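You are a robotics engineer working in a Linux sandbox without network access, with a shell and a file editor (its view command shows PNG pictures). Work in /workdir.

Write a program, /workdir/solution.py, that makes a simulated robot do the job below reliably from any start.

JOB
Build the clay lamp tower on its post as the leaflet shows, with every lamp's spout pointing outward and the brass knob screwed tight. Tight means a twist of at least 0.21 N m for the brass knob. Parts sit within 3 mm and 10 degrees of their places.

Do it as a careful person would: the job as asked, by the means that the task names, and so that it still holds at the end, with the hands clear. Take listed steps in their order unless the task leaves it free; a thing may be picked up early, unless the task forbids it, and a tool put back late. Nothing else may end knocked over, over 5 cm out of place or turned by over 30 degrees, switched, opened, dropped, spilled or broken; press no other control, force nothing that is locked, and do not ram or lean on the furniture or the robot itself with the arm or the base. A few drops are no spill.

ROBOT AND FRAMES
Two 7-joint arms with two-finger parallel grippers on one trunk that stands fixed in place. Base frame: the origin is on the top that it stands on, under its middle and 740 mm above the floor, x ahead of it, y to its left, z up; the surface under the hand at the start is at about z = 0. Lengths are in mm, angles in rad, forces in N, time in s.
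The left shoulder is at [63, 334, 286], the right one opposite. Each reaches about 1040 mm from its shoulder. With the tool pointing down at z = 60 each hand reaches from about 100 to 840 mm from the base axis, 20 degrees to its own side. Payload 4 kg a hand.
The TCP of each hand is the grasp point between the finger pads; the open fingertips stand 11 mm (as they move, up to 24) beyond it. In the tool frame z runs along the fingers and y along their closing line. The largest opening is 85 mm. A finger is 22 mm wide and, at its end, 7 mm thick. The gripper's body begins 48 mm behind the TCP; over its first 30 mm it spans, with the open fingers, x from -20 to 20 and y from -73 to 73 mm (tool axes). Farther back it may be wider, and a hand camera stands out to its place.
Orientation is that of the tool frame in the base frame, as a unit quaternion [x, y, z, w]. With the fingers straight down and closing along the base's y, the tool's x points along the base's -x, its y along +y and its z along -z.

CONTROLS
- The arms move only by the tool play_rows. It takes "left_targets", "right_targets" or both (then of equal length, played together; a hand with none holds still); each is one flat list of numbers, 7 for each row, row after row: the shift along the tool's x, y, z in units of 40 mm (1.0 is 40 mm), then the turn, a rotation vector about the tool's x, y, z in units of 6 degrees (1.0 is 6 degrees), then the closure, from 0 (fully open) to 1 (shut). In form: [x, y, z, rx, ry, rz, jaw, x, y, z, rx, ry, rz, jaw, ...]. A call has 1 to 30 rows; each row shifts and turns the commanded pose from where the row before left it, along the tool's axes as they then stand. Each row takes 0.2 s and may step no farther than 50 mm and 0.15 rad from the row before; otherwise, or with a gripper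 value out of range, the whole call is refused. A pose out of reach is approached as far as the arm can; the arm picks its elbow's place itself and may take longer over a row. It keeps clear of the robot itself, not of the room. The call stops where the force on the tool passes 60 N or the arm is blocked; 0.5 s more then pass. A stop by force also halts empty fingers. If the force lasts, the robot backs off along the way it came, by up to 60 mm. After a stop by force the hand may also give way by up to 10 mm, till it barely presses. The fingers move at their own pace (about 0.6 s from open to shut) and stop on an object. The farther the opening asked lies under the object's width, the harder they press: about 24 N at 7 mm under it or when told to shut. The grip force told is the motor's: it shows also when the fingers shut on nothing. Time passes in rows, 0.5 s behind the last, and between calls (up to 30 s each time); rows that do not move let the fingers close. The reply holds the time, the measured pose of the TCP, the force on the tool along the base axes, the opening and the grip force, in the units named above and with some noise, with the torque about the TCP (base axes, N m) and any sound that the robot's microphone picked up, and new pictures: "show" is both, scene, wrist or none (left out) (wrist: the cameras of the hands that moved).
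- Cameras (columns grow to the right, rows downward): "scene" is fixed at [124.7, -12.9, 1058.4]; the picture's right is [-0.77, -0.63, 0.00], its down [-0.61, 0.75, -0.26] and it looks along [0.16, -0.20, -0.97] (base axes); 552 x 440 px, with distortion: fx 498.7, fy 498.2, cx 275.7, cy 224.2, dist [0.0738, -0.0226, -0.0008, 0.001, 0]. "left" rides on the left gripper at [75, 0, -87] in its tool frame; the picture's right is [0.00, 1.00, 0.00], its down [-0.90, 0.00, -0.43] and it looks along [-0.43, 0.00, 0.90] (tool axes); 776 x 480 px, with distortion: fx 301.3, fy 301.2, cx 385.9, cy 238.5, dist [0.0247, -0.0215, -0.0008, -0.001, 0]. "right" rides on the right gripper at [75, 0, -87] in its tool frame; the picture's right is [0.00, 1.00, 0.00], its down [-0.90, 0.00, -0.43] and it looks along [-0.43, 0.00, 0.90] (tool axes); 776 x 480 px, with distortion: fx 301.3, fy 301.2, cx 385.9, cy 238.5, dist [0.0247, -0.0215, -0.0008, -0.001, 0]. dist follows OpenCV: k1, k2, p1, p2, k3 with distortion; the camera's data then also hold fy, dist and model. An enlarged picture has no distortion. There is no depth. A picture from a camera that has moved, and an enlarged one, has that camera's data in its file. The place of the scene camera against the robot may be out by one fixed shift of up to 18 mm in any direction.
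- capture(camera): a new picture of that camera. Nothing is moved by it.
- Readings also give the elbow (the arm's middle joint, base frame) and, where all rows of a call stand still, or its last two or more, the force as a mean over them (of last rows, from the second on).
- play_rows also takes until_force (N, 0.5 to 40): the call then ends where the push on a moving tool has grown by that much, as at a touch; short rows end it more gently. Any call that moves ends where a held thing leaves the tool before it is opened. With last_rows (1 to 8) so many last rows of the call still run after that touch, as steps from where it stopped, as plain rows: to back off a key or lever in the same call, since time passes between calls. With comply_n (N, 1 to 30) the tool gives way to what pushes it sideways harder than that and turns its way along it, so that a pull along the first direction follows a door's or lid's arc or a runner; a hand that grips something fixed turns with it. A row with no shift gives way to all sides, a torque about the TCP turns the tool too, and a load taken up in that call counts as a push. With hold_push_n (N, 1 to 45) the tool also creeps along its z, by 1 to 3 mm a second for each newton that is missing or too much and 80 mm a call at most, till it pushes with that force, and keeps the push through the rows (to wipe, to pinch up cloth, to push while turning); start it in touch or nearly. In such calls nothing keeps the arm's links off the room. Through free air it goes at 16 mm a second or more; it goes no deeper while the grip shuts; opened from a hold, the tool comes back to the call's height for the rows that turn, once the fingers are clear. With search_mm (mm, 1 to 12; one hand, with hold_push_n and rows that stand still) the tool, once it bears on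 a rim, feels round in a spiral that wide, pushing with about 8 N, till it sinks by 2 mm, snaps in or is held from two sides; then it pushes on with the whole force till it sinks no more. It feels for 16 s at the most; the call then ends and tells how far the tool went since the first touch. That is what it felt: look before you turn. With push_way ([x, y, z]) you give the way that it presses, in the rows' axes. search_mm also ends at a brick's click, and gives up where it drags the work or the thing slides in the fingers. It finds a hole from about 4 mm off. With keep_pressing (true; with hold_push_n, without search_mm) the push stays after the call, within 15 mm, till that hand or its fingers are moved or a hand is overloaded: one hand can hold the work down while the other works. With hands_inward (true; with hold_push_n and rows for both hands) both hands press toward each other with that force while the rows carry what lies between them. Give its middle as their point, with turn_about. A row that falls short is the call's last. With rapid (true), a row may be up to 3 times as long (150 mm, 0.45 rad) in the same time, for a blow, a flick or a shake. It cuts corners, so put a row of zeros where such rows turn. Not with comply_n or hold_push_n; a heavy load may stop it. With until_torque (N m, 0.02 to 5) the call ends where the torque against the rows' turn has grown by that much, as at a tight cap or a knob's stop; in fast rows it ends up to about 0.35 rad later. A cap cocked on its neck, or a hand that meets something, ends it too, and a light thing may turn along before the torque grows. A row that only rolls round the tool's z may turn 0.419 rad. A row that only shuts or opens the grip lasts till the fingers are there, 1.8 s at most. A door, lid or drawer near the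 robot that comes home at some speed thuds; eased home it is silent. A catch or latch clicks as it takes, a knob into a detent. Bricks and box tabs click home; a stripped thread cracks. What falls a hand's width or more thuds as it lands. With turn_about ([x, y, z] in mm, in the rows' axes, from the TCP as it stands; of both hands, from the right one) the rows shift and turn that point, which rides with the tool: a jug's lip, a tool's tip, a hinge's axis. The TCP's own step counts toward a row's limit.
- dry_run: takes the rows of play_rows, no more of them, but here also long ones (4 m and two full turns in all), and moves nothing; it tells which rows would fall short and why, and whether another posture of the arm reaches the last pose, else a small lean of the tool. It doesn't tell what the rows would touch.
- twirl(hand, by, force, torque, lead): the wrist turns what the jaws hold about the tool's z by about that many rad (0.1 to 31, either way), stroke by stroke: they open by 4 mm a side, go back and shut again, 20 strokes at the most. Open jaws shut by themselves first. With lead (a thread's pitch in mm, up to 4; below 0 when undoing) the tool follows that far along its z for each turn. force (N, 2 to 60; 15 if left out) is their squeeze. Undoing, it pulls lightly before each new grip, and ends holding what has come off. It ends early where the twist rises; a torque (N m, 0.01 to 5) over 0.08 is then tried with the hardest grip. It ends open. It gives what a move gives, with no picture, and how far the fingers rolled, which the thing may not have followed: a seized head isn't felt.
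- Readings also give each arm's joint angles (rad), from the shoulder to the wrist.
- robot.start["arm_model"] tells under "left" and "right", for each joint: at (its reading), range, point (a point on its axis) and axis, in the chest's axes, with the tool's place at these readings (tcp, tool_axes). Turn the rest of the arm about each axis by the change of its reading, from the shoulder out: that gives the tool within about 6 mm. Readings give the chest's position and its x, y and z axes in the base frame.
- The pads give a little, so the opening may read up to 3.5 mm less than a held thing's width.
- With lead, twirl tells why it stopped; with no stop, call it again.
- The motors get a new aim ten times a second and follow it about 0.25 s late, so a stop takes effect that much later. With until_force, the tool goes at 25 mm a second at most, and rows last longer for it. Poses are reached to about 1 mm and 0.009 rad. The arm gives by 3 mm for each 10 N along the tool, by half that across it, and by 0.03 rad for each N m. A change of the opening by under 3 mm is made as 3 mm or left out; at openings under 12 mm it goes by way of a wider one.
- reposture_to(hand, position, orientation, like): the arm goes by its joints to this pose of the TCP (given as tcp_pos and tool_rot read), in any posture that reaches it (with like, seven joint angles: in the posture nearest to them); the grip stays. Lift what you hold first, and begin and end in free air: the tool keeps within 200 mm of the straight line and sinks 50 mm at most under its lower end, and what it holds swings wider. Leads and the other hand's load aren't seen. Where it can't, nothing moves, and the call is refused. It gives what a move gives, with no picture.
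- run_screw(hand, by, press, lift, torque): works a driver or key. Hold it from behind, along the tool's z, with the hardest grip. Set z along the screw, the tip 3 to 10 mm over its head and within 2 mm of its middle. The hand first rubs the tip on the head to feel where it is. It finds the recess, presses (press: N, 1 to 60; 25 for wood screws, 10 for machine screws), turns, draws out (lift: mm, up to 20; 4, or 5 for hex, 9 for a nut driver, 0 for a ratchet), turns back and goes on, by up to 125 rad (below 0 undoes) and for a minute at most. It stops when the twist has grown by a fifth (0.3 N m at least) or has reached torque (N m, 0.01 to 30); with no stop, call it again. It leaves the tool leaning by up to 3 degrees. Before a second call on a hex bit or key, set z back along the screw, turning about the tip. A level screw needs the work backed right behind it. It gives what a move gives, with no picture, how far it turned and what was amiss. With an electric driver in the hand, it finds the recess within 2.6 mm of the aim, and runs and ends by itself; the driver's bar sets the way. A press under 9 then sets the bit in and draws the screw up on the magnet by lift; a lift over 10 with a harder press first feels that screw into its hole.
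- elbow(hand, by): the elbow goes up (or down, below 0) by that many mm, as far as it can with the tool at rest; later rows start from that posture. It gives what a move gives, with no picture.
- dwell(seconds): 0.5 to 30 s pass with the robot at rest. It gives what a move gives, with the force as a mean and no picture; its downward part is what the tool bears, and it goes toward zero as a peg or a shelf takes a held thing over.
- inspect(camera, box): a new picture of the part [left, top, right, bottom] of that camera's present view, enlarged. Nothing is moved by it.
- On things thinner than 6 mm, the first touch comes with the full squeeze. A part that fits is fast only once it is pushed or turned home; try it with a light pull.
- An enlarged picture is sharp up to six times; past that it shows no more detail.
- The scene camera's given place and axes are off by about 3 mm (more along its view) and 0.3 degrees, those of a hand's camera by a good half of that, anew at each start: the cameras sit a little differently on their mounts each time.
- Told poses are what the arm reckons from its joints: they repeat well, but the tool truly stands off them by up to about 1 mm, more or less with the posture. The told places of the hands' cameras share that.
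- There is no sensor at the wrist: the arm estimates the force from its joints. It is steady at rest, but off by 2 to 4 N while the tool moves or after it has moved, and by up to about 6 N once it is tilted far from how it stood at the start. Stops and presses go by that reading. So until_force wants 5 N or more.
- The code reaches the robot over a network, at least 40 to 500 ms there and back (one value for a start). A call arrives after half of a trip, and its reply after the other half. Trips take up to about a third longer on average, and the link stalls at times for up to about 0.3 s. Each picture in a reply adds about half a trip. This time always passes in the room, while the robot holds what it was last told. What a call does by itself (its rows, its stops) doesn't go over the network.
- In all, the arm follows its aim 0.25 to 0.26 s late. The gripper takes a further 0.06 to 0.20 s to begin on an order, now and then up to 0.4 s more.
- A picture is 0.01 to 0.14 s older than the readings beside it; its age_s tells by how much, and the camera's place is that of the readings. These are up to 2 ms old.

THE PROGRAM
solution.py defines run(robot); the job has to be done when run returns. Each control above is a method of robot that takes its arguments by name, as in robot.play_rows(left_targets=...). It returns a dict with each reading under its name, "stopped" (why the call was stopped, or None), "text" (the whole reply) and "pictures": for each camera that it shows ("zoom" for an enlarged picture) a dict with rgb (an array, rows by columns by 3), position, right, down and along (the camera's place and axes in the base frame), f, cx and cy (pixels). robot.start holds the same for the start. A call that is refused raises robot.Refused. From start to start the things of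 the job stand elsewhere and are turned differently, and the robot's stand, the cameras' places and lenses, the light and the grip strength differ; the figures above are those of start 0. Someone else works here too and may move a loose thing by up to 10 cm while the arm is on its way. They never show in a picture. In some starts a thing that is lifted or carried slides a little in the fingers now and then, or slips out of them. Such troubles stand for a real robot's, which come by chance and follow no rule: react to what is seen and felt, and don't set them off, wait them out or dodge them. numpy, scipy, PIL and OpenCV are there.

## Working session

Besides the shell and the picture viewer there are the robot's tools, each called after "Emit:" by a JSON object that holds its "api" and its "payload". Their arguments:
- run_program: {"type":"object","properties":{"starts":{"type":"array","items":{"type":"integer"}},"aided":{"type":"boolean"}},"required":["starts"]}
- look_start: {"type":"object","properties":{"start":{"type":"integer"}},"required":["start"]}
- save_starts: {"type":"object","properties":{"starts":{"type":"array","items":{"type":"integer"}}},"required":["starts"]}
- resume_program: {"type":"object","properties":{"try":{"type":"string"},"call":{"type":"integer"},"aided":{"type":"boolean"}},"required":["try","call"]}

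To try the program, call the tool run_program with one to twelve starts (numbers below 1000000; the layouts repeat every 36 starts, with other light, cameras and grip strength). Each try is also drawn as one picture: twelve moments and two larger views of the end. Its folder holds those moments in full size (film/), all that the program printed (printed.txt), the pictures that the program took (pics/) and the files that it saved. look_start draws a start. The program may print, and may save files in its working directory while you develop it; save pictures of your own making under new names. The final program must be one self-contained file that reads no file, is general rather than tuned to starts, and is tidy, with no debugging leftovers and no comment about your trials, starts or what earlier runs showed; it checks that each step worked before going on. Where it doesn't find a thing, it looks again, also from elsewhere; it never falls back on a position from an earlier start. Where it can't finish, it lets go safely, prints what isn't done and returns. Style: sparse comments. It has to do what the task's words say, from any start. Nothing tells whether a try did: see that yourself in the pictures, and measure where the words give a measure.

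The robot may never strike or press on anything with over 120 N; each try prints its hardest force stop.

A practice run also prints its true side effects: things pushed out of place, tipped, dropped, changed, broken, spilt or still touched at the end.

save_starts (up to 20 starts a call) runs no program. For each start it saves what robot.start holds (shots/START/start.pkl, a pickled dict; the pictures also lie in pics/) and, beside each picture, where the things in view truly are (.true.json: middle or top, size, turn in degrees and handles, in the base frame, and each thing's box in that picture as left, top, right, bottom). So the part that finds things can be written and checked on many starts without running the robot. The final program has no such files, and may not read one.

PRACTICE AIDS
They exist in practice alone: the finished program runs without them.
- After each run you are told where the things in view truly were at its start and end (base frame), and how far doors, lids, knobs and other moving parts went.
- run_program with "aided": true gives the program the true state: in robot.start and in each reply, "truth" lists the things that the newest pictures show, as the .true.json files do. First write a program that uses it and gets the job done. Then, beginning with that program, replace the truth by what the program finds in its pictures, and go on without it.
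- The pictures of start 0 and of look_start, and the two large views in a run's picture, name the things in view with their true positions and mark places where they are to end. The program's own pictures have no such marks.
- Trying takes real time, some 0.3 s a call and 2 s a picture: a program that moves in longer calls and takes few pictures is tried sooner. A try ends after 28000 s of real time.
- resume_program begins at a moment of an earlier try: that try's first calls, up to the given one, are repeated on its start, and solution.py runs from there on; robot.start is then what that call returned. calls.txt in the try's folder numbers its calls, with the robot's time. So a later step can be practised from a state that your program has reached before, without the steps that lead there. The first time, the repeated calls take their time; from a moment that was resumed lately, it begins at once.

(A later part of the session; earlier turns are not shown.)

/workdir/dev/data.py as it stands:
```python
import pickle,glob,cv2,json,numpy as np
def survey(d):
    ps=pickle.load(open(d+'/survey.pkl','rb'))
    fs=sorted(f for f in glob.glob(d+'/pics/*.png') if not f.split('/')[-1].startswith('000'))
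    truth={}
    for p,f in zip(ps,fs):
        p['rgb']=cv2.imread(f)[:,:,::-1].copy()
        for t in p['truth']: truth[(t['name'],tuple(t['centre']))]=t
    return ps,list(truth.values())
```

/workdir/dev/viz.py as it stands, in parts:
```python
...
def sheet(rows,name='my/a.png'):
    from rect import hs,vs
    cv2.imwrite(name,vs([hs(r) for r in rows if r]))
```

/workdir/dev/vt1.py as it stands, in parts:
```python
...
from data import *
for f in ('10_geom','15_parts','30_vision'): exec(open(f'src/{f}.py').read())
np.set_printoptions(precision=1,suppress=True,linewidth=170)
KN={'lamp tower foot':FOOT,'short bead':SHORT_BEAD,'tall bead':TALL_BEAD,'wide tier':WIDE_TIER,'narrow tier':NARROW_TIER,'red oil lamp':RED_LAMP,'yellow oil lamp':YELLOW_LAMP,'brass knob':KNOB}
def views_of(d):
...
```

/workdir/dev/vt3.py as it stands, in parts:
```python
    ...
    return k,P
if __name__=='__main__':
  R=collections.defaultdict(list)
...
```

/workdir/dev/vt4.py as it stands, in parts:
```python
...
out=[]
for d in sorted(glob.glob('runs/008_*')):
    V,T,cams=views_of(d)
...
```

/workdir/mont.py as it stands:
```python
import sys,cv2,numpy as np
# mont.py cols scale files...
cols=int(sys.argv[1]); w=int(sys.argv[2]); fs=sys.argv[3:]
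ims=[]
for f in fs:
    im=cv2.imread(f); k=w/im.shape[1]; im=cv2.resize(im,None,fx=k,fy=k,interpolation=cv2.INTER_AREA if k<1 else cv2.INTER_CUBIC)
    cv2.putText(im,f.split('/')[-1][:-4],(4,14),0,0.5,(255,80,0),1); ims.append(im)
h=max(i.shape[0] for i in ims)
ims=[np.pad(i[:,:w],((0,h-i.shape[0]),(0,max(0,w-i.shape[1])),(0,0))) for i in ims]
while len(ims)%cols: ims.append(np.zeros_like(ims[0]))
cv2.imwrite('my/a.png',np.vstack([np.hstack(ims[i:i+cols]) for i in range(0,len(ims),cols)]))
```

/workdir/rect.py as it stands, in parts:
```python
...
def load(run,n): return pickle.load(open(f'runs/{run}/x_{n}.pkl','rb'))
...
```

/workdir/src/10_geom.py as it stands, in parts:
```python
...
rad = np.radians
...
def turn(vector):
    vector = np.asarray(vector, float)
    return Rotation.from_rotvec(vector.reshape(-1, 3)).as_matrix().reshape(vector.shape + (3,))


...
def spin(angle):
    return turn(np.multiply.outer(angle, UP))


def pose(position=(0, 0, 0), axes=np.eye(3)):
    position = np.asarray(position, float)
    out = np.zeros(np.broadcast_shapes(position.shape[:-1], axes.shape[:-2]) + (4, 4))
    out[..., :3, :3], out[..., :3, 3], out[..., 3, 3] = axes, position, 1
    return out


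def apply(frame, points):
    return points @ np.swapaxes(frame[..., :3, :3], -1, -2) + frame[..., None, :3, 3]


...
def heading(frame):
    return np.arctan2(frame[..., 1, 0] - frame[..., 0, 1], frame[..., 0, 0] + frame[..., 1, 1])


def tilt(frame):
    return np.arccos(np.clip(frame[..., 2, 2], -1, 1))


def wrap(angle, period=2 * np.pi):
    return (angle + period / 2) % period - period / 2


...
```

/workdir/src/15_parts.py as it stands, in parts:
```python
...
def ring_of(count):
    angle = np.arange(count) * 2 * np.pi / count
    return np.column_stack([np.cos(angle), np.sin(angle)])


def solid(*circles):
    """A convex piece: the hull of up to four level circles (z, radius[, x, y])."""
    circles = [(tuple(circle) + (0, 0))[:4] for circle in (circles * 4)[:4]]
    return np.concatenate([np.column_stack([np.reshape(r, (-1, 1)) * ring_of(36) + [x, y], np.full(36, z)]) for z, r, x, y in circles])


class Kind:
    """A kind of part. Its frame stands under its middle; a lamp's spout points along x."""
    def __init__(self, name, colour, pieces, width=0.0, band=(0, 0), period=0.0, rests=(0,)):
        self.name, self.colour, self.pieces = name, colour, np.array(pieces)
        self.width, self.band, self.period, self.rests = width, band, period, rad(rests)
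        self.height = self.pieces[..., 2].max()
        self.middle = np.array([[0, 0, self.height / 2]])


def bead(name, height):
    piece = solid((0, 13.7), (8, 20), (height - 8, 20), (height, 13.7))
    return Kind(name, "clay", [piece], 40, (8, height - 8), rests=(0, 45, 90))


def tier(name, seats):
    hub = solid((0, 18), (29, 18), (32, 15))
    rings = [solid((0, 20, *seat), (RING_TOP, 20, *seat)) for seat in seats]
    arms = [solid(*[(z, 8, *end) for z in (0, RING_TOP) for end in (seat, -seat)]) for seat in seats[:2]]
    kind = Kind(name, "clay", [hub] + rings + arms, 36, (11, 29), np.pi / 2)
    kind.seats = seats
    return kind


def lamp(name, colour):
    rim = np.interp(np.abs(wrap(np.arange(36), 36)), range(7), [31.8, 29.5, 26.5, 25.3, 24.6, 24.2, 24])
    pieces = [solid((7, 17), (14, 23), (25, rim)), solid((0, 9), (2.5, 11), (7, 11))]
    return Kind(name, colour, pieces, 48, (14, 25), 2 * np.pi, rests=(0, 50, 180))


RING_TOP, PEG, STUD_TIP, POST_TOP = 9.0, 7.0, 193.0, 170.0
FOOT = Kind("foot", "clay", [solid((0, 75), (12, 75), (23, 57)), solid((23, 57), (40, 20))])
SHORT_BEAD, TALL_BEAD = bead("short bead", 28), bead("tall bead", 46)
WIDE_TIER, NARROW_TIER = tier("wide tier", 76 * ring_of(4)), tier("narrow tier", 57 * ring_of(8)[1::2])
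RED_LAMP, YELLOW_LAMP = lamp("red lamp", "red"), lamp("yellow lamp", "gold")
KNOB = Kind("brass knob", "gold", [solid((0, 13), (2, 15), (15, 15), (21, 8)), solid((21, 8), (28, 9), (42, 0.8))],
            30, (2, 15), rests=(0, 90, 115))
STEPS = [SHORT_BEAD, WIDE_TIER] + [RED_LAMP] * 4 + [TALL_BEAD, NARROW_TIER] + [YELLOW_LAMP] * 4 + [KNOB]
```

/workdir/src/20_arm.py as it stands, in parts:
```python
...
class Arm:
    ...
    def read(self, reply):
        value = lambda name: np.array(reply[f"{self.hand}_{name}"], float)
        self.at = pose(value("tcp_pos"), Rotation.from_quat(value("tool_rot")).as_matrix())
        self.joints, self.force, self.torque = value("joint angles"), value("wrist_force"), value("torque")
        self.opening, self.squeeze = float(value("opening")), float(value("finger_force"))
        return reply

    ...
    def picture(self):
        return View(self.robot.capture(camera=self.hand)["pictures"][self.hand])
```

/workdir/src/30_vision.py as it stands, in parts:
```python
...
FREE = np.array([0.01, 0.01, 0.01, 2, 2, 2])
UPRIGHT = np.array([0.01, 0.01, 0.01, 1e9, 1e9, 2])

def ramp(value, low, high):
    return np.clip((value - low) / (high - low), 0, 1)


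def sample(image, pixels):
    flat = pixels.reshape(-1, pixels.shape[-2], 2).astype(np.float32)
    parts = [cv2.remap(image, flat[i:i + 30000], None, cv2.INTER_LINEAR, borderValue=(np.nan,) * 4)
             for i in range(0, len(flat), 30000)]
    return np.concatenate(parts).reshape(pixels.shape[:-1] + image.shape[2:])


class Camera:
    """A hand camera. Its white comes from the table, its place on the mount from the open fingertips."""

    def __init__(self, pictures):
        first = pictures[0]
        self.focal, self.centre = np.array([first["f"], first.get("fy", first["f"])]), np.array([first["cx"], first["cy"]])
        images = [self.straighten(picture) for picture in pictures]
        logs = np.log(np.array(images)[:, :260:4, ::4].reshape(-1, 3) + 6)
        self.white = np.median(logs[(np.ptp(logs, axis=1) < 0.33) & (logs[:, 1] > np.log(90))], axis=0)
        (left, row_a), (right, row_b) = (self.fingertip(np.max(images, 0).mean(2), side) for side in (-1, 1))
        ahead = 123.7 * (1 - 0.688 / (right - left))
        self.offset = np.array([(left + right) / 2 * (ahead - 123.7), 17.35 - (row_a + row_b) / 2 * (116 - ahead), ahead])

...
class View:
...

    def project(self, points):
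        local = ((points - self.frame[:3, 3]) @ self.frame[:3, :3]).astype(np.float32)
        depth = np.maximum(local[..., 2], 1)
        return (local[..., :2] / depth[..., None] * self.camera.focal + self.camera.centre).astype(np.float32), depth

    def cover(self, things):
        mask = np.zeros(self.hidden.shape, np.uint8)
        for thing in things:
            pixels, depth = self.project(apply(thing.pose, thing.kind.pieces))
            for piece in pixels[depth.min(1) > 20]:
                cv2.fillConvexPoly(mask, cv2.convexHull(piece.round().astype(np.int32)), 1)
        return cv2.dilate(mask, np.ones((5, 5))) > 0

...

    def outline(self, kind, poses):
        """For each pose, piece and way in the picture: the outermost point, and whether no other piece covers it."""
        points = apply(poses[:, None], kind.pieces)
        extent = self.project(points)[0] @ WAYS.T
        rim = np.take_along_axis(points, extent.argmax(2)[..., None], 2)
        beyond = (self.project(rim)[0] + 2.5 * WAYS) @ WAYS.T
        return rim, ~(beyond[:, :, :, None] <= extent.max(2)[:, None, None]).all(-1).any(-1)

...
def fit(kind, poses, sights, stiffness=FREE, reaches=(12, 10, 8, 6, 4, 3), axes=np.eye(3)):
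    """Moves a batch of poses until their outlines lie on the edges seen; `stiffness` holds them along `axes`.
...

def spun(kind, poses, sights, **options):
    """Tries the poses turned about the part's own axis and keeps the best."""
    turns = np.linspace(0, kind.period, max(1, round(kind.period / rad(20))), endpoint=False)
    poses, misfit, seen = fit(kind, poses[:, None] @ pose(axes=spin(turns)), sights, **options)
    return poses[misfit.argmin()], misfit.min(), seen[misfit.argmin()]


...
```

```bash
cd /workdir && python3 - <<'EOF'
s=open('src/30_vision.py').read()
a=s.index('class Camera:'); b=s.index('    def project(self, points):')
s=s[:a]+'''def lens_of(picture):
    return np.array([picture["f"], picture.get("fy", picture["f"])]), np.array([picture["cx"], picture["cy"]])


def frame_of(picture):
    axes = np.column_stack([picture[name] for name in ("right", "down", "along")])
    return pose(picture["position"], Rotation.from_matrix(axes).as_matrix())


def straightened(picture):
    (fx, fy), (cx, cy) = lens_of(picture)
    lens = np.array([[fx, 0, cx], [0, fy, cy], [0, 0, 1]])
    return cv2.undistort(picture["rgb"].astype(np.float32), lens, np.array(picture.get("dist", np.zeros(5)), float))


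class Camera:
    """A hand camera. Its white comes from the table, its true place on the mount from the open fingertips."""

    def __init__(self, pictures):
        self.focal, self.centre = lens_of(pictures[0])
        images = np.array([straightened(picture) for picture in pictures])
        self.size = np.array(images.shape[2:0:-1])
        logs = np.log(images[:, :int(self.centre[1]):4, ::4].reshape(-1, 3) + 6)
        self.white = np.median(logs[(np.ptp(logs, axis=1) < 0.33) & (logs[:, 1] > np.median(logs[:, 1]) - 0.3)], axis=0)
        (left, row_a), (right, row_b) = (self.fingertip(images.max(0).mean(2), side) for side in (-1, 1))
        ahead = 123.7 * (1 - 0.6825 / (right - left))
        self.offset = np.array([(left + right) / 2 * (ahead - 123.7), 17.3 - (row_a + row_b) / 2 * (116.8 - ahead), ahead])

    def fingertip(self, grey, side):
        def edge(profile):
            drop = np.maximum(-np.diff(profile), 0)
            peak = np.argmax(drop[3:-6] > 0.45 * drop.max()) + 3
            near = peak + drop[peak:peak + 3].argmax() + np.arange(-3, 4)
            return np.average(near + 0.5, weights=drop[near] ** 2 + 1e-6)

        column, row = (self.centre + self.focal * [side * 0.395, 0.15]).round().astype(int)
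        top = row - 16 + edge(grey[row - 16:row + 20, column - 2:column + 3].mean(1))
        column, row = ([self.centre[0], top] + self.focal * [side * 0.345, 0.11]).round().astype(int)
        columns = column + side * np.arange(-16, 20)
        inner = columns[0] + side * edge(grey[row - 3:row + 4, columns].mean(0))
        return ([inner, top] - self.centre) / self.focal


class View:
    """A picture sorted by colour, with its camera's pose."""

    def __init__(self, camera, picture):
        self.rgb, self.frame = straightened(picture), frame_of(picture) @ pose(camera.offset)
        self.focal, self.centre = lens_of(picture)
        red, green, blue = np.moveaxis(np.log(cv2.GaussianBlur(self.rgb, (0, 0), 0.8) + 6) - camera.white, 2, 0)
        hue, depth = np.degrees(np.arctan2(green - blue, red - green)), np.hypot(red - green, green - blue)
        black = ((depth < 0.3) & (red < -0.4)) | (red < -2.1)
        black[:max(0, int(self.centre[1] + 0.045 * self.focal[1]))] = False
        black = cv2.morphologyEx(black.astype(np.uint8), cv2.MORPH_OPEN, np.ones((5, 5)))
        self.hidden = cv2.dilate(black | (self.rgb.max(2) == 0), np.ones((3, 3))) > 0
        colours = {"red": ramp(depth, 0.35, 0.55) * ramp(hue, 18, 10) * (hue > -50),
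                   "clay": ramp(depth, 0.33, 0.53) * ramp(hue, 10, 18) * ramp(hue, 48, 40),
                   "gold": ramp(depth, 0.42, 0.62) * ramp(hue, 52, 62) * (hue < 110),
                   "wood": (depth > 0.15) & (depth < 0.5) & (hue > 35) & (hue < 80),
                   "table": (depth < 0.2) & (red > -0.9),
                   "paper": (green - blue < -0.06) & (depth < 0.25) & (red > -0.6)}
        self.colours = {name: cv2.morphologyEx(share.astype(np.float32), cv2.MORPH_CLOSE, np.ones((3, 3)))
                        for name, share in colours.items()}

'''+s[b:]
s=s.replace("self.camera.focal","self.focal").replace("self.camera.centre","self.centre")
a=s.index('    def cover(self'); b=s.index('    def outline(')
s=s[:a]+'''    def cover(self, pieces):
        mask = np.zeros(self.hidden.shape, np.uint8)
        for piece in pieces:
            pixels, depth = self.project(piece)
            if depth.min() > 20:
                cv2.fillConvexPoly(mask, cv2.convexHull(pixels.round().astype(np.int32)), 1)
        margin = 2 * int(1 + self.focal[0] / 250) + 1
        return cv2.dilate(mask, np.ones((margin, margin))) > 0

    def showing(self, colour, covered=()):
        """The share of that colour in each pixel; unknown behind the hand and the given pieces."""
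        return np.where(self.hidden | self.cover(covered), np.float32(np.nan), self.colours[colour])

'''+s[b:]
s=s[:s.index('def spun(')]+'''def best_of(poses, misfit, seen):
    best = misfit.argmin()
    return poses[best], misfit[best], seen[best]


def locate(kind, middle, bearing, sights):
    """The way in which the part most likely rests with its middle near a point: pose, misfit, points seen."""
    turns = pose(axes=spin(np.arange(18) * np.pi / 9 if kind.period > np.pi else np.zeros(1)))
    found = []
    for lean in (None, *kind.rests):
        stiffness = UPRIGHT if lean is None else FREE
        axes = spin(np.arange(12) * np.pi / 6 if lean else np.array([bearing])) @ turn([0, lean or 0, 0])
        poses, misfit, _ = fit(kind, pose(middle - axes @ kind.middle[0], axes), sights, np.maximum(stiffness, FREE * ROUGH), (14, 12, 8, 6))
        poses = poses[misfit.argsort()[:2], None] @ turns
        frame, misfit, seen = best_of(*fit(kind, poses, sights, stiffness, (8, 6, 4, 4, 3, 3)))
        found.append((misfit * (1 if lean is None else 1.2) + (0 if lean is None else 0.05), frame, seen))
    misfit, frame, seen = min(found, key=lambda entry: entry[0])
    return kind.plain(frame), misfit, seen
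'''
s=s.replace("UPRIGHT = np","ROUGH = np.array([1, 1, 1, 200, 200, 200])\nUPRIGHT = np")
open('src/30_vision.py','w').write(s)

s=open('src/15_parts.py').read()
s=s.replace('''        self.middle = np.array([[0, 0, self.height / 2]])
''','''        self.middle = np.array([[0, 0, self.height / 2]])
        self.flip = pose([0, 0, self.height], turn([np.pi, 0, 0])) if "bead" in name else None

    def plain(self, frame):
        """Of the poses that look alike, the one with the top up and, for a round part, y level."""
        if self.flip is not None and frame[2, 2] < 0:
            frame = frame @ self.flip
        if not self.period and tilt(frame) > 0.02:
            frame = frame @ pose(axes=spin(np.arctan2(-frame[2, 1], -frame[2, 0])))
        return frame


class Thing:
    """A part on the table, in a hand or on the tower."""

    def __init__(self, kind, frame):
        self.kind, self.pose, self.placed, self.views = kind, frame, False, []

    @property
    def pieces(self):
        return apply(self.pose, self.kind.pieces)

    @property
    def middle(self):
        return apply(self.pose, self.kind.middle)[0]
''')
s=s.replace('RING_TOP, PEG, STUD_TIP, POST_TOP = 9.0, 7.0, 193.0, 170.0\n','RING_TOP, PEG, STUD_TIP, POST_TOP, BOARD = 9.0, 7.0, 193.0, 170.0, 12.0\nPOST = Kind("post", "clay", [solid((40, 6.4), (POST_TOP, 6.4), (STUD_TIP, 3))])\n')
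open('src/15_parts.py','w').write(s)
EOF
cat > src/35_table.py <<'EOF'


# ---------------------------------------------------------------- the table

CELL, CORNER = 2.0, np.array([-200.0, -900.0])
CELLS = np.stack(np.meshgrid(np.arange(550), np.arange(900), indexing="ij"), -1) * CELL + CORNER
CLUTTER, LEAFLET, LEAFLET_SLOPE = 100.0, 275.0, 1.65


def cells(points):
    index = np.clip((points[..., :2] - CORNER) / CELL + 0.5, 0, np.array(CELLS.shape[:2]) - 1).astype(np.int32)
    return index[..., 0], index[..., 1]


def disc(radius):
    return cv2.getStructuringElement(cv2.MORPH_ELLIPSE, (2 * round(radius / CELL) + 1,) * 2)


def stamp(heights, pieces):
    """The height map raised to the tops of convex pieces."""
    drawn = np.zeros(CELLS.shape[:2], np.float32)
    for piece in sorted(pieces, key=lambda piece: piece[:, 2].max()):
        cv2.fillConvexPoly(drawn, cv2.convexHull(np.column_stack(cells(piece)[::-1])), float(piece[:, 2].max()))
    return np.maximum(heights, drawn)


def mosaic(sights, height):
    """The mean of what the views show on a level plane; 0 where none does."""
    plane = np.dstack([CELLS, np.full(CELLS.shape[:2], height)])
    layers = np.array([sample(shown, view.project(plane)[0]) for view, shown in sights])
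    return np.nansum(layers, 0) / np.maximum(np.isfinite(layers).sum(0), 1, dtype=np.float32)


def patches(mask, close, least):
    """The cell centres of each connected patch that covers at least so many square mm."""
    mask = cv2.morphologyEx(cv2.morphologyEx(mask.astype(np.uint8), cv2.MORPH_OPEN, disc(6)), cv2.MORPH_CLOSE, disc(close))
    count, labels, stats, _ = cv2.connectedComponentsWithStats(mask)
    return [CELLS[labels == i].astype(np.float32) for i in range(1, count) if stats[i, 4] * CELL ** 2 > least]


def spots(kind, seen, count):
    """Where the part's footprint matches the mosaic best: point and heading."""
    bearings = np.arange(0, kind.period, rad(7.5)) if 0 < kind.period < np.pi else [0.0]
    half, scores = int(np.abs(kind.pieces[..., :2]).max() * 1.1 / CELL) + 12, []
    for bearing in bearings:
        inside = (stamp(0, apply(pose([*CELLS[half, half], 1], spin(bearing)), kind.pieces)) > 0)[:2 * half + 1, :2 * half + 1]
        inside = inside.astype(np.float32)
        around = cv2.dilate(inside, disc(16)) - cv2.dilate(inside, disc(6))
        scores.append(cv2.filter2D(seen, -1, inside / inside.sum() - around / around.sum()))
    score, found = np.max(scores, 0), []
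    while len(found) < count and score.max() > 0.25:
        cell = np.unravel_index(score.argmax(), score.shape)
        found.append((CELLS[cell], bearings[np.argmax([layer[cell] for layer in scores])]))
        cv2.circle(score, (int(cell[1]), int(cell[0])), int(30 / CELL), 0, -1)
    return found


class Table:
    """What stands where."""

    def __init__(self):
        self.things = []
        self.level = self.ground = np.zeros(CELLS.shape[:2], np.float32)

    def all(self, kind):
        return [thing for thing in self.things if thing.kind is kind]

    def pieces(self, without=None):
        return [piece for thing in self.things if thing is not without for piece in thing.pieces]

    def sights(self, thing, views):
        """The thing's colour in each view, unknown where something nearer or of the same colour is."""
        others = [(other.kind.colour == thing.kind.colour, piece) for other in self.things if other is not thing for piece in other.pieces]
        range_of = lambda view, point: np.linalg.norm(point - view.frame[:3, 3])
        return [(view, view.showing(thing.kind.colour, [piece for alike, piece in others if alike or
                                                        range_of(view, piece.mean(0)) < range_of(view, thing.middle)]))
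                for view in views]

    def find(self, views):
        """Looks for all the parts that are not accounted for."""
        for group in ([FOOT], [WIDE_TIER, NARROW_TIER], [SHORT_BEAD, TALL_BEAD], [RED_LAMP], [YELLOW_LAMP, KNOB]):
            missing = {kind: max(STEPS.count(kind), 1) - len(self.all(kind)) for kind in group}
            if not any(missing.values()):
                continue
            known = [piece for thing in self.things if thing.kind.colour == group[0].colour for piece in thing.pieces]
            sights = [(view, view.showing(group[0].colour, known)) for view in views]
            seen, found = mosaic(sights, 20), []
            for kind in (kind for kind in group if missing[kind]):
                for point, bearing in spots(kind, seen, sum(missing.values()) + 2):
                    near = sorted(sights, key=lambda sight: -self.how_well(sight, np.r_[point, 20]))[:4]
                    frame, misfit, count = locate(kind, np.r_[point, 8 + kind.height / 2], bearing, near)
                    thing = Thing(kind, frame)
                    note("   cand", kind.name, thing.middle, round(np.degrees(tilt(frame))), round(misfit, 2), count)  # dev
                    if misfit < 1.7 and count >= 24 and -15 < thing.pieces[..., 2].min() < 30:
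                        found.append((misfit, thing))
            for _, thing in sorted(found, key=lambda entry: entry[0]):
                if missing[thing.kind] and all(np.linalg.norm(other.middle - thing.middle) > 28 for other in self.things):
                    missing[thing.kind] -= 1
                    self.things += [thing] + [Thing(POST, thing.pose)] * (thing.kind is FOOT)
                    self.things[-1].placed = thing.placed = thing.kind is FOOT

    @staticmethod
    def how_well(sight, point):
        view, shown = sight
        around = point + 20 * np.column_stack([ring_of(8), np.zeros(8)])
        return np.isfinite(sample(shown, view.project(around)[0])).mean() - np.linalg.norm(point - view.frame[:3, 3]) / 1000

    def chart(self, views):
        """Maps the boards, the leaflet and whatever else is not bare table."""
        covers = [view.cover(self.pieces()) for view in views]
        plane = lambda image, height: mosaic([(view, np.where(view.hidden, np.float32(np.nan), image(view, cover)))
                                              for view, cover in zip(views, covers)], height)
        boards = [cv2.minAreaRect(patch) for patch in patches(plane(lambda v, c: v.colours["wood"], BOARD) > 0.5, 12, 20000)]
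        self.level = stamp(0, [np.column_stack([cv2.boxPoints(box), np.full(4, BOARD)]) for box in boards if max(box[1]) < 330])
        bare = plane(lambda v, c: np.maximum(np.maximum(v.colours["table"], v.colours["wood"]), c), 4) > 0.25
        self.ground = np.maximum(self.level, CLUTTER * cv2.morphologyEx((~bare).astype(np.float32), cv2.MORPH_OPEN, disc(10)))
        leaflet = np.zeros(CELLS.shape[:2], bool)
        for patch in patches((plane(lambda v, c: v.colours["paper"], 0) > 0.5) & (CELLS[..., 0] > 300), 24, 15000):
            leaflet[cells(patch)] = True
        behind = np.maximum.accumulate(leaflet, 0)
        self.ground = np.maximum(self.ground, np.minimum(behind * (10 + behind.cumsum(0) * CELL * LEAFLET_SLOPE), LEAFLET)).astype(np.float32)
EOF
cat > dev/vt5.py <<'EOF'
import sys,time; sys.path[:0]=['.','dev']
from data import *
def note(*a):
    if '-v' in sys.argv: print(*a)
for f in ('10_geom','15_parts','30_vision','35_table'): exec(open(f'src/{f}.py').read())
np.set_printoptions(precision=1,suppress=True,linewidth=170)
KN={'lamp tower foot':FOOT,'short bead':SHORT_BEAD,'tall bead':TALL_BEAD,'wide tier':WIDE_TIER,'narrow tier':NARROW_TIER,'red oil lamp':RED_LAMP,'yellow oil lamp':YELLOW_LAMP,'brass knob':KNOB}
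def views_of(d):
    ps,T=survey(d)
    cams={h:Camera([p for p in ps if p['hand']==h]) for h in ('left','right')}
    return [View(cams[p['hand']],p) for p in ps],T,cams
def mid(kind,P):
    c=kind.middle[0]+([4,0,0] if 'lamp' in kind.name else 0)
    if kind is FOOT: c=np.array([0,0,96.5])
    return P[:3,:3]@c+P[:3,3]
def compare(table,T,quiet=True):
    out=[]
    for t in T:
        if t['name'] not in KN: continue
        k=KN[t['name']]; c=table.all(k)
        if not c: out.append(f'{k.name} MISSING'); continue
        th=min(c,key=lambda th:np.linalg.norm(mid(k,th.pose)-t['centre'])); P=th.pose; e=mid(k,P)-t['centre']
        yaw=np.degrees(np.arctan2(P[1,0],P[0,0]))+(90 if 'lamp' in k.name else 0); dy=wrap(yaw-t['yaw'],np.degrees(k.period)) if k.period and not t['tilt'] else 0
        tt=min(t['tilt'],180-t['tilt']) if 'bead' in k.name else t['tilt']
        if not quiet or np.linalg.norm(e)>4.5 or abs(np.degrees(tilt(P))-tt)>8 or abs(dy)>6: out.append(f"{k.name} {t['centre']} err {e} tilt {np.degrees(tilt(P)):.0f}/{tt} dyaw {dy:.1f}")
    return out
if __name__=='__main__':
  ims=[]
  for d in sorted(glob.glob('runs/008_*'))[int(sys.argv[1]):int(sys.argv[2])]:
    V,T,cams=views_of(d); t0=time.time(); table=Table(); table.find(V); t1=time.time(); table.chart(V)
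    print(d,'%.1f %.1f'%(t1-t0,time.time()-t1)); print('\n'.join('    '+l for l in compare(table,T)))
    H=stamp(table.ground,table.pieces()); im=cv2.applyColorMap((np.sqrt(H/280)*255).astype('u1'),cv2.COLORMAP_TURBO)
    for t in T:
        if 'leaf' in t['name'] or 'board' in t['name']:
            b=cv2.boxPoints((t['centre'][:2],t['size'][:2],t['yaw'])); cv2.polylines(im,[np.column_stack(cells(b)[::-1])],True,(255,255,255),2)
    ims.append(cv2.resize(im[::-1,::-1],None,fx=.45,fy=.45,interpolation=cv2.INTER_AREA))
  from viz import sheet; sheet([ims[i:i+4] for i in range(0,len(ims),4)])
EOF
python3 dev/vt5.py 0 12
```

```text
runs/008_start0 5.7 0.5
    yellow lamp [234.0, -374.0, 15.0] err [-2.9  1.  -7.1] tilt 53/50 dyaw 0.0
runs/008_start15 5.8 0.4
    yellow lamp [184.0, -118.0, 25.0] err [ 1.2  0.7 19. ] tilt 165/0 dyaw -1.3
    yellow lamp [153.0, -202.0, 25.0] err [-1.5 -2.3 -4.6] tilt 0/0 dyaw -0.5
    brass knob [154.0, -274.0, 27.0] err [-2.7 -3.1 -7.4] tilt 91/90 dyaw 0.0
runs/008_start16 5.7 0.4
    brass knob [271.0, -573.0, 27.0] err [-1.  -1.4 -4.5] tilt 82/90 dyaw 0.0
runs/008_start22 6.1 0.4
    short bead [518.0, 205.0, 19.0] err [ 2.5 -2.9 -4.6] tilt 35/32 dyaw 0.0
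    red lamp [284.0, 341.0, 25.0] err [ 2.  -0.8 -0.1] tilt 13/0 dyaw -1.1
    red lamp [235.0, 473.0, 16.0] err [-2.  -2.1 -4. ] tilt 54/49 dyaw 0.0
    red lamp [415.0, 265.0, 25.0] err [ 1.4 -3.  -4.5] tilt 0/0 dyaw 0.1
runs/008_start24 5.8 0.4
    red lamp [181.0, 448.0, 25.0] err [1.1 0.2 1.5] tilt 13/0 dyaw 1.0
    brass knob [170.0, -181.0, 27.0] err [ -3.9  -4.3 -10.8] tilt 94/90 dyaw 0.0
runs/008_start28 5.7 0.4
    red lamp [184.0, 441.0, 25.0] err [3.3 2.1 3.9] tilt 14/0 dyaw -0.1
    brass knob MISSING
    red lamp [137.0, 551.0, 18.0] err [-3.5 -4.7 -5.7] tilt 58/50 dyaw 0.0
runs/008_start31 5.7 0.4
    brass knob [363.0, -254.0, 27.0] err [ 0.2  0.4 -4.7] tilt 90/90 dyaw 0.0
runs/008_start33 5.7 0.4
    red lamp [266.0, 125.0, 25.0] err [-0.4  3.4  0.3] tilt 0/0 dyaw -60.7
    yellow lamp [232.0, -489.0, 13.0] err [ 6.2 -1.4  2.4] tilt 46/48 dyaw 0.0
    brass knob [300.0, -605.0, 21.0] err [ 0.1 -2.3 -6.5] tilt 0/0 dyaw 0.0
runs/008_start34 5.8 0.4
    red lamp [234.0, -9.0, 25.0] err [ 1.1  1.4 -1.2] tilt 13/0 dyaw -1.8
    red lamp [198.0, 106.0, 25.0] err [-2.2  2.3 -6.5] tilt 0/0 dyaw -1.9
    yellow lamp [199.0, -560.0, 25.0] err [-4.3 -1.7 -6.4] tilt 0/0 dyaw -1.0
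    brass knob [292.0, -665.0, 15.0] err [-3.8 -3.4 -3.3] tilt 85/90 dyaw 0.0
runs/008_start35 5.8 0.4
    red lamp [241.0, 415.0, 13.0] err [-1.7  1.3 14.6] tilt 171/11 dyaw 0.0
    yellow lamp [236.0, -315.0, 16.0] err [1.6 4.7 1.6] tilt 56/57 dyaw 0.0
    yellow lamp [346.0, -132.0, 25.0] err [-0.2 -0.9  0.8] tilt 9/0 dyaw 0.4
runs/008_start5 5.8 0.4
    foot [324.0, 197.0, 97.0] err [-2.7 -5.   0.8] tilt 3/0 dyaw 0.0
    red lamp [189.0, 359.0, 25.0] err [ 0.5 -2.3  1.8] tilt 0/0 dyaw 56.7
    red lamp [184.0, 441.0, 25.0] err [-1.2 -1.1 19.4] tilt 164/0 dyaw 4.0
    red lamp [147.0, 569.0, 25.0] err [-1.7  1.5 -4.1] tilt 10/0 dyaw 1.8
    yellow lamp [180.0, -111.0, 25.0] err [1.  1.4 2.5] tilt 9/0 dyaw -0.4
    brass knob MISSING
runs/008_start8 5.7 0.4
    yellow lamp [188.0, -304.0, 25.0] err [ 0.2 -2.  -6. ] tilt 0/0 dyaw -1.4
    brass knob MISSING
```

View /workdir/my/a.png

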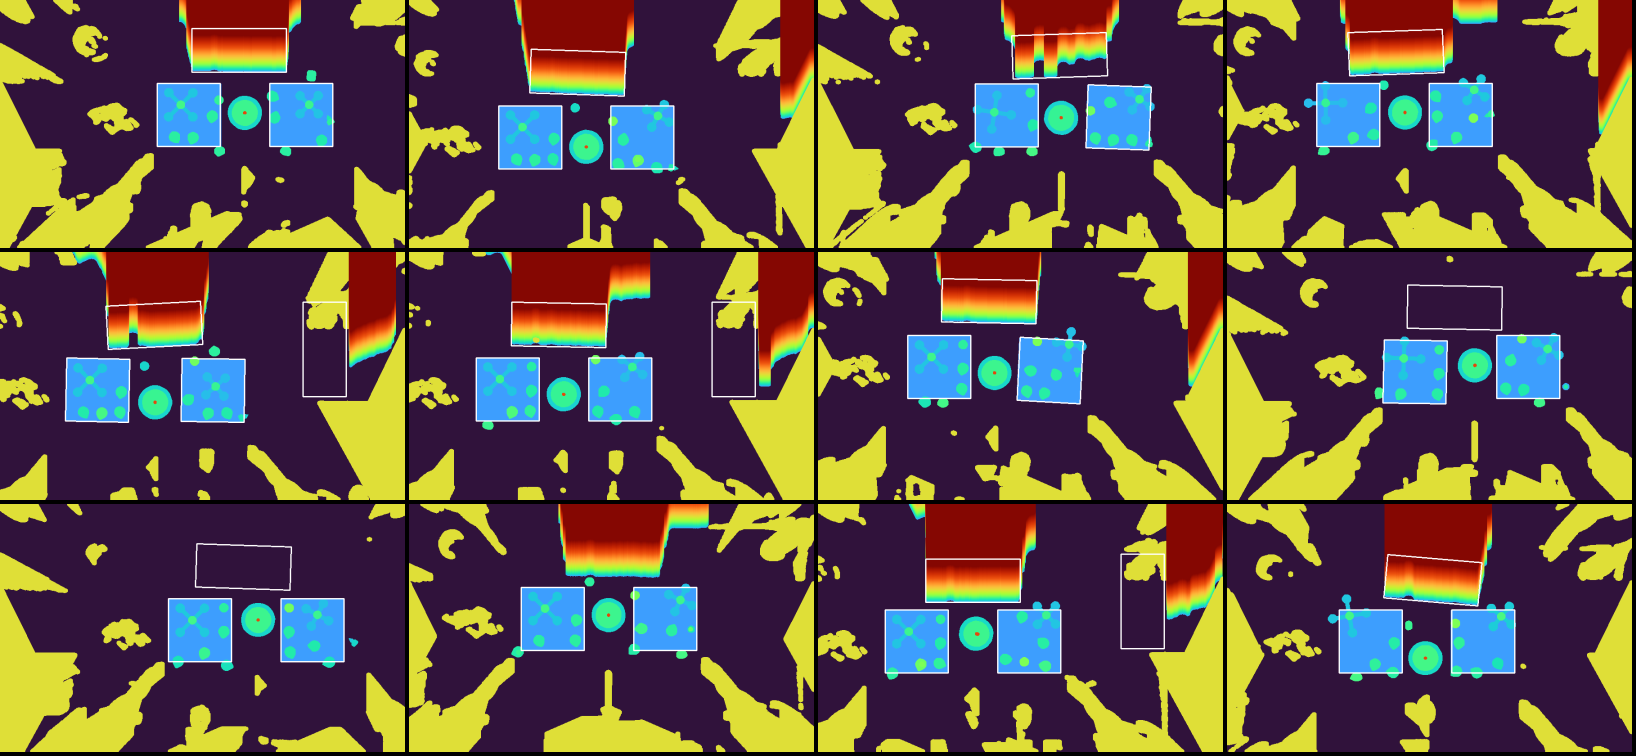

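```bash
cd /workdir && cat > dev/vt6.py <<'EOF'
import sys; sys.path[:0]=['.','dev']
from vt5 import *; from viz import sheet
rows=[]
for s in (33,34,16):
    V,T,cams=views_of(f'runs/008_start{s}'); row=[]
    for v in V[:2]:
        L=np.log(cv2.GaussianBlur(v.rgb,(0,0),2)+6); w=cams['right' if v.frame[1,3]<0 else 'left'].white; L-=w
        b=L[...,1]-L[...,2]; a=L[...,0]-L[...,1]
        row+=[cv2.resize(x,None,fx=.52,fy=.52,interpolation=cv2.INTER_AREA) for x in (v.rgb[:,:,::-1].astype('u1'),cv2.applyColorMap(np.clip(128+b*800,0,255).astype('u1'),cv2.COLORMAP_TURBO))]
    rows.append(row)
print({t['name'] for t in views_of('runs/008_start5')[1]})
sheet(rows)
EOF
python3 dev/vt6.py
```

```text
{'narrow tier', 'red oil lamp', 'lamp tower foot', 'short bead', 'tall bead', 'brass knob', 'narrow tier board', 'leaflet', 'wide tier board', 'wide tier', 'yellow oil lamp'}
```

View /workdir/my/a.png

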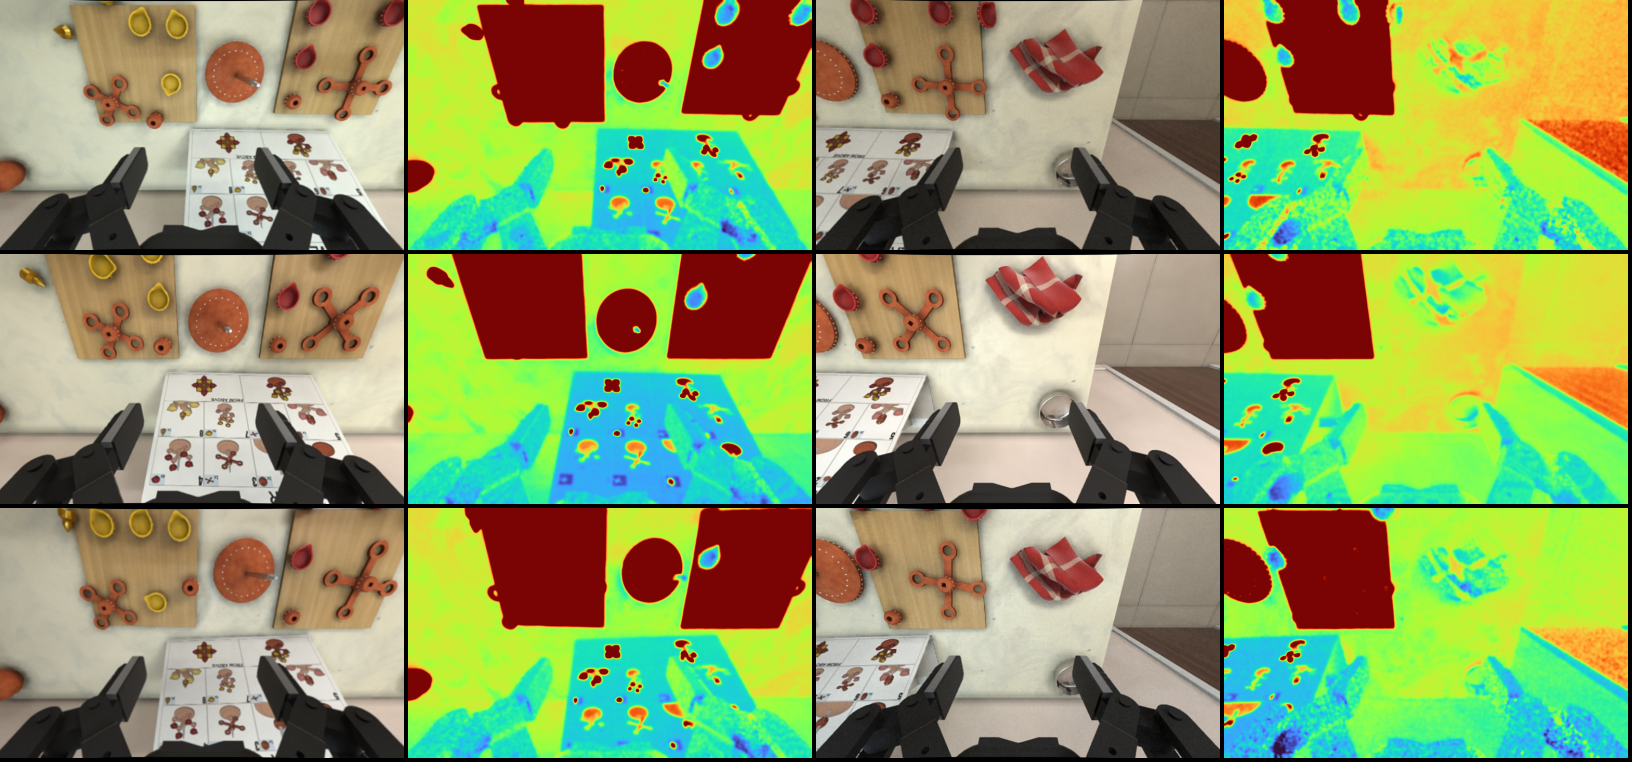

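```bash
cd /workdir && python3 - <<'EOF'
import sys; sys.path[:0]=['.','dev']
from data import *
for s in (5,24):
    ps,T=survey(f'runs/008_start{s}')
    print([(t['name'],t['centre'],t['size'],t['yaw']) for t in T if 'leaf' in t['name']])
s=open('src/30_vision.py').read()
s=s.replace('''                   "table": (depth < 0.2) & (red > -0.9),
                   "paper": (green - blue < -0.06) & (depth < 0.25) & (red > -0.6)}''','''                   "table": (depth < 0.2) & (red > -0.9)}
        self.tint = np.where((depth < 0.17) & (red > -0.6) & ~self.hidden, green - blue, np.float32(np.nan))''')
open('src/30_vision.py','w').write(s)
s=open('src/35_table.py').read()
s=s.replace('''        for patch in patches((plane(lambda v, c: v.colours["paper"], 0) > 0.5) & (CELLS[..., 0] > 300), 24, 15000):
''','''        tint, near = mosaic([(view, view.tint) for view in views], 0), cv2.dilate(self.level, disc(110)) > 0
        paper = tint < np.median(tint[near & (self.level == 0)]) - 0.04
        for patch in patches(paper & (CELLS[..., 0] > np.median(CELLS[near, 0])), 16, 15000):
''').replace("            leaflet[cells(patch)] = True","            leaflet[cells(patch)] = near[cells(patch)].any()")
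open('src/35_table.py','w').write(s)
EOF
python3 dev/vt5.py 0 12 >/dev/null
```

```text
[('leaflet', [558.0, 210.0, 133.0], [420.0, 193.0, 265.0], -90.0), ('leaflet', [465.0, -544.0, 513.0], [420.0, 193.0, 265.0], -180.0)]
[('leaflet', [573.0, 213.0, 133.0], [420.0, 193.0, 265.0], -87.0), ('leaflet', [465.0, -544.0, 513.0], [420.0, 193.0, 265.0], -180.0)]
```

View /workdir/my/a.png

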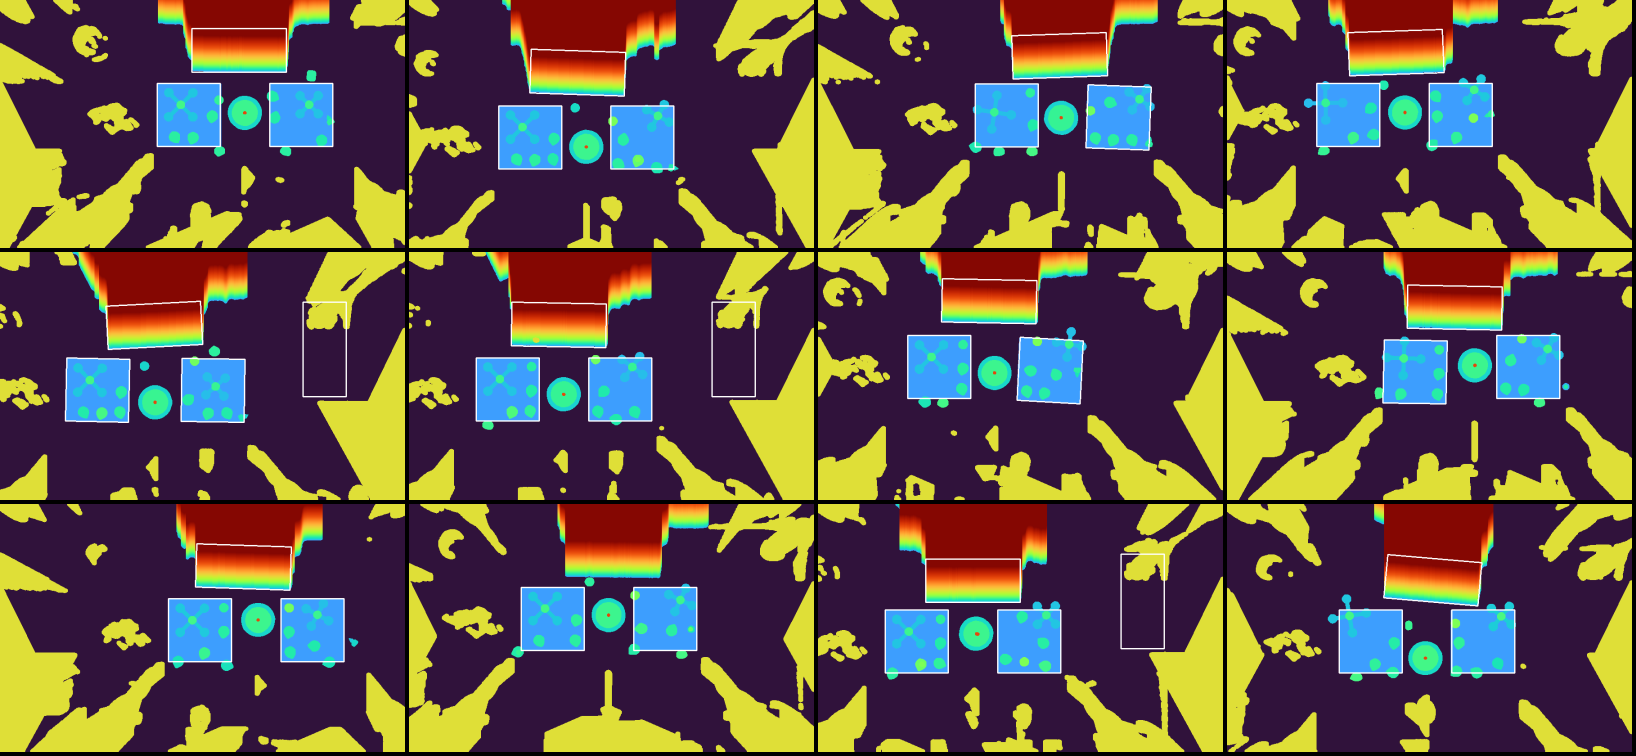

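```bash
cd /workdir && python3 - <<'EOF'
import json,pickle
for s in range(36):
    T=[t for c in ('scene','left','right') for t in json.load(open(f'shots/{s}/pics/000_{c}.true.json'))['things']]
    d=pickle.load(open(f'shots/{s}/start.pkl','rb'))
    F=[t for t in T if 'foot' in t['name']][0]['centre']
    B=[t['centre'][:2] for t in T if 'narrow tier board' in t['name']][:1]
    print(s,[int(v) for v in F[:2]],B,{tuple(t['centre']) for t in T if 'leaf' in t['name'] and t['centre'][2]>200} or '',[int(v) for v in d['left_tcp_pos']],[int(v) for v in d['right_tcp_pos']],end=' | ' if s%2==0 else '\n')
EOF
python3 mont.py 3 540 shots/5/pics/000_scene.png shots/24/pics/000_scene.png shots/28/pics/000_scene.png $(ls runs/008_start5/pics/*right.png | sed -n '2p;4p;5p') runs/005_start35/x_S0.png runs/005_start35/x_S1.png runs/005_start35/x_L0.png
```

```text
0 [398, -190] [[388.0, -440.0]]  [537, -79, 303] [492, -518, 321] | 1 [321, 10] [[388.0, -240.0]]  [426, 171, 289] [436, -144, 255]
2 [430, -234] [[390.0, -492.0]]  [452, -78, 351] [446, -606, 304] | 3 [386, -172] [[388.0, -440.0]]  [541, -46, 330] [411, -429, 336]
4 [422, -197] [[374.0, -444.0]]  [542, -17, 336] [453, -457, 255] | 5 [324, 197] [[288.0, -40.0]]  [397, 454, 327] [376, 14, 281]
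6 [366, -140] [[343.0, -388.0]]  [540, -51, 301] [445, -606, 252] | 7 [441, -185] [[389.0, -458.0]]  [459, -1, 359] [426, -459, 344]
8 [215, 15] [[288.0, -240.0]]  [400, 225, 339] [444, -119, 251] | 9 [444, -197] [[388.0, -440.0]]  [459, -19, 358] [375, -502, 339]
10 [387, -175] [[396.0, -437.0]]  [543, -7, 305] [388, -491, 314] | 11 [401, -190] [[379.0, -442.0]]  [537, -78, 292] [394, -487, 299]
12 [394, -190] [[365.0, -444.0]]  [373, -40, 337] [390, -491, 332] | 13 [464, -237] [[388.0, -490.0]]  [538, -74, 311] [394, -608, 261]
14 [442, -237] [[386.0, -492.0]]  [541, -43, 328] [440, -512, 310] | 15 [247, 112] []  [468, 466, 290] [376, -1, 336]
16 [375, -182] []  [372, -56, 227] [460, -487, 346] | 17 [425, -193] []  [542, -29, 284] [416, -483, 348]
18 [398, -190] []  [452, -84, 291] [428, -599, 314] | 19 [421, -177] [[391.0, -444.0]]  [543, 8, 321] [454, -599, 268]
20 [398, -190] [[388.0, -440.0]]  [542, -34, 331] [416, -626, 281] | 21 [390, -181] [[353.0, -439.0]]  [537, -82, 295] [467, -588, 305]
22 [398, 110] [[388.0, -140.0]]  [447, 440, 258] [376, 1, 267] | 23 [378, -180] [[338.0, -440.0]]  [453, -78, 357] [445, -568, 292]
24 [232, 210] [[284.0, -48.0]]  [441, 609, 258] [371, 57, 253] | 25 [380, -251] [[338.0, -490.0]]  [543, -17, 337] [439, -524, 293]
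26 [398, -175] [[385.0, -430.0]]  [459, -9, 358] [425, -480, 277] | 27 [408, -184] [[388.0, -440.0]]  [539, -65, 290] [420, -609, 319]
28 [266, 212] [[288.0, -40.0]]  [423, 566, 352] [371, 55, 256] | 29 [419, -190] [[388.0, -440.0]]  [459, -4, 358] [436, -473, 336]
30 [366, -136] [[388.0, -390.0]]  [542, 14, 352] [403, -365, 333] | 31 [363, 114] [[372.0, -133.0]]  [504, 422, 282] [536, -85, 287]
32 [414, -189] [[378.0, -446.0]]  [539, -65, 329] [380, -387, 340] | 33 [395, -202] [[388.0, -440.0]]  [459, -18, 360] [470, -579, 286]
34 [385, -247] [[338.0, -490.0]]  [539, -59, 314] [476, -514, 266] | 35 [405, 12] [[388.0, -240.0]]  [429, 164, 333] [429, -164, 335]
```

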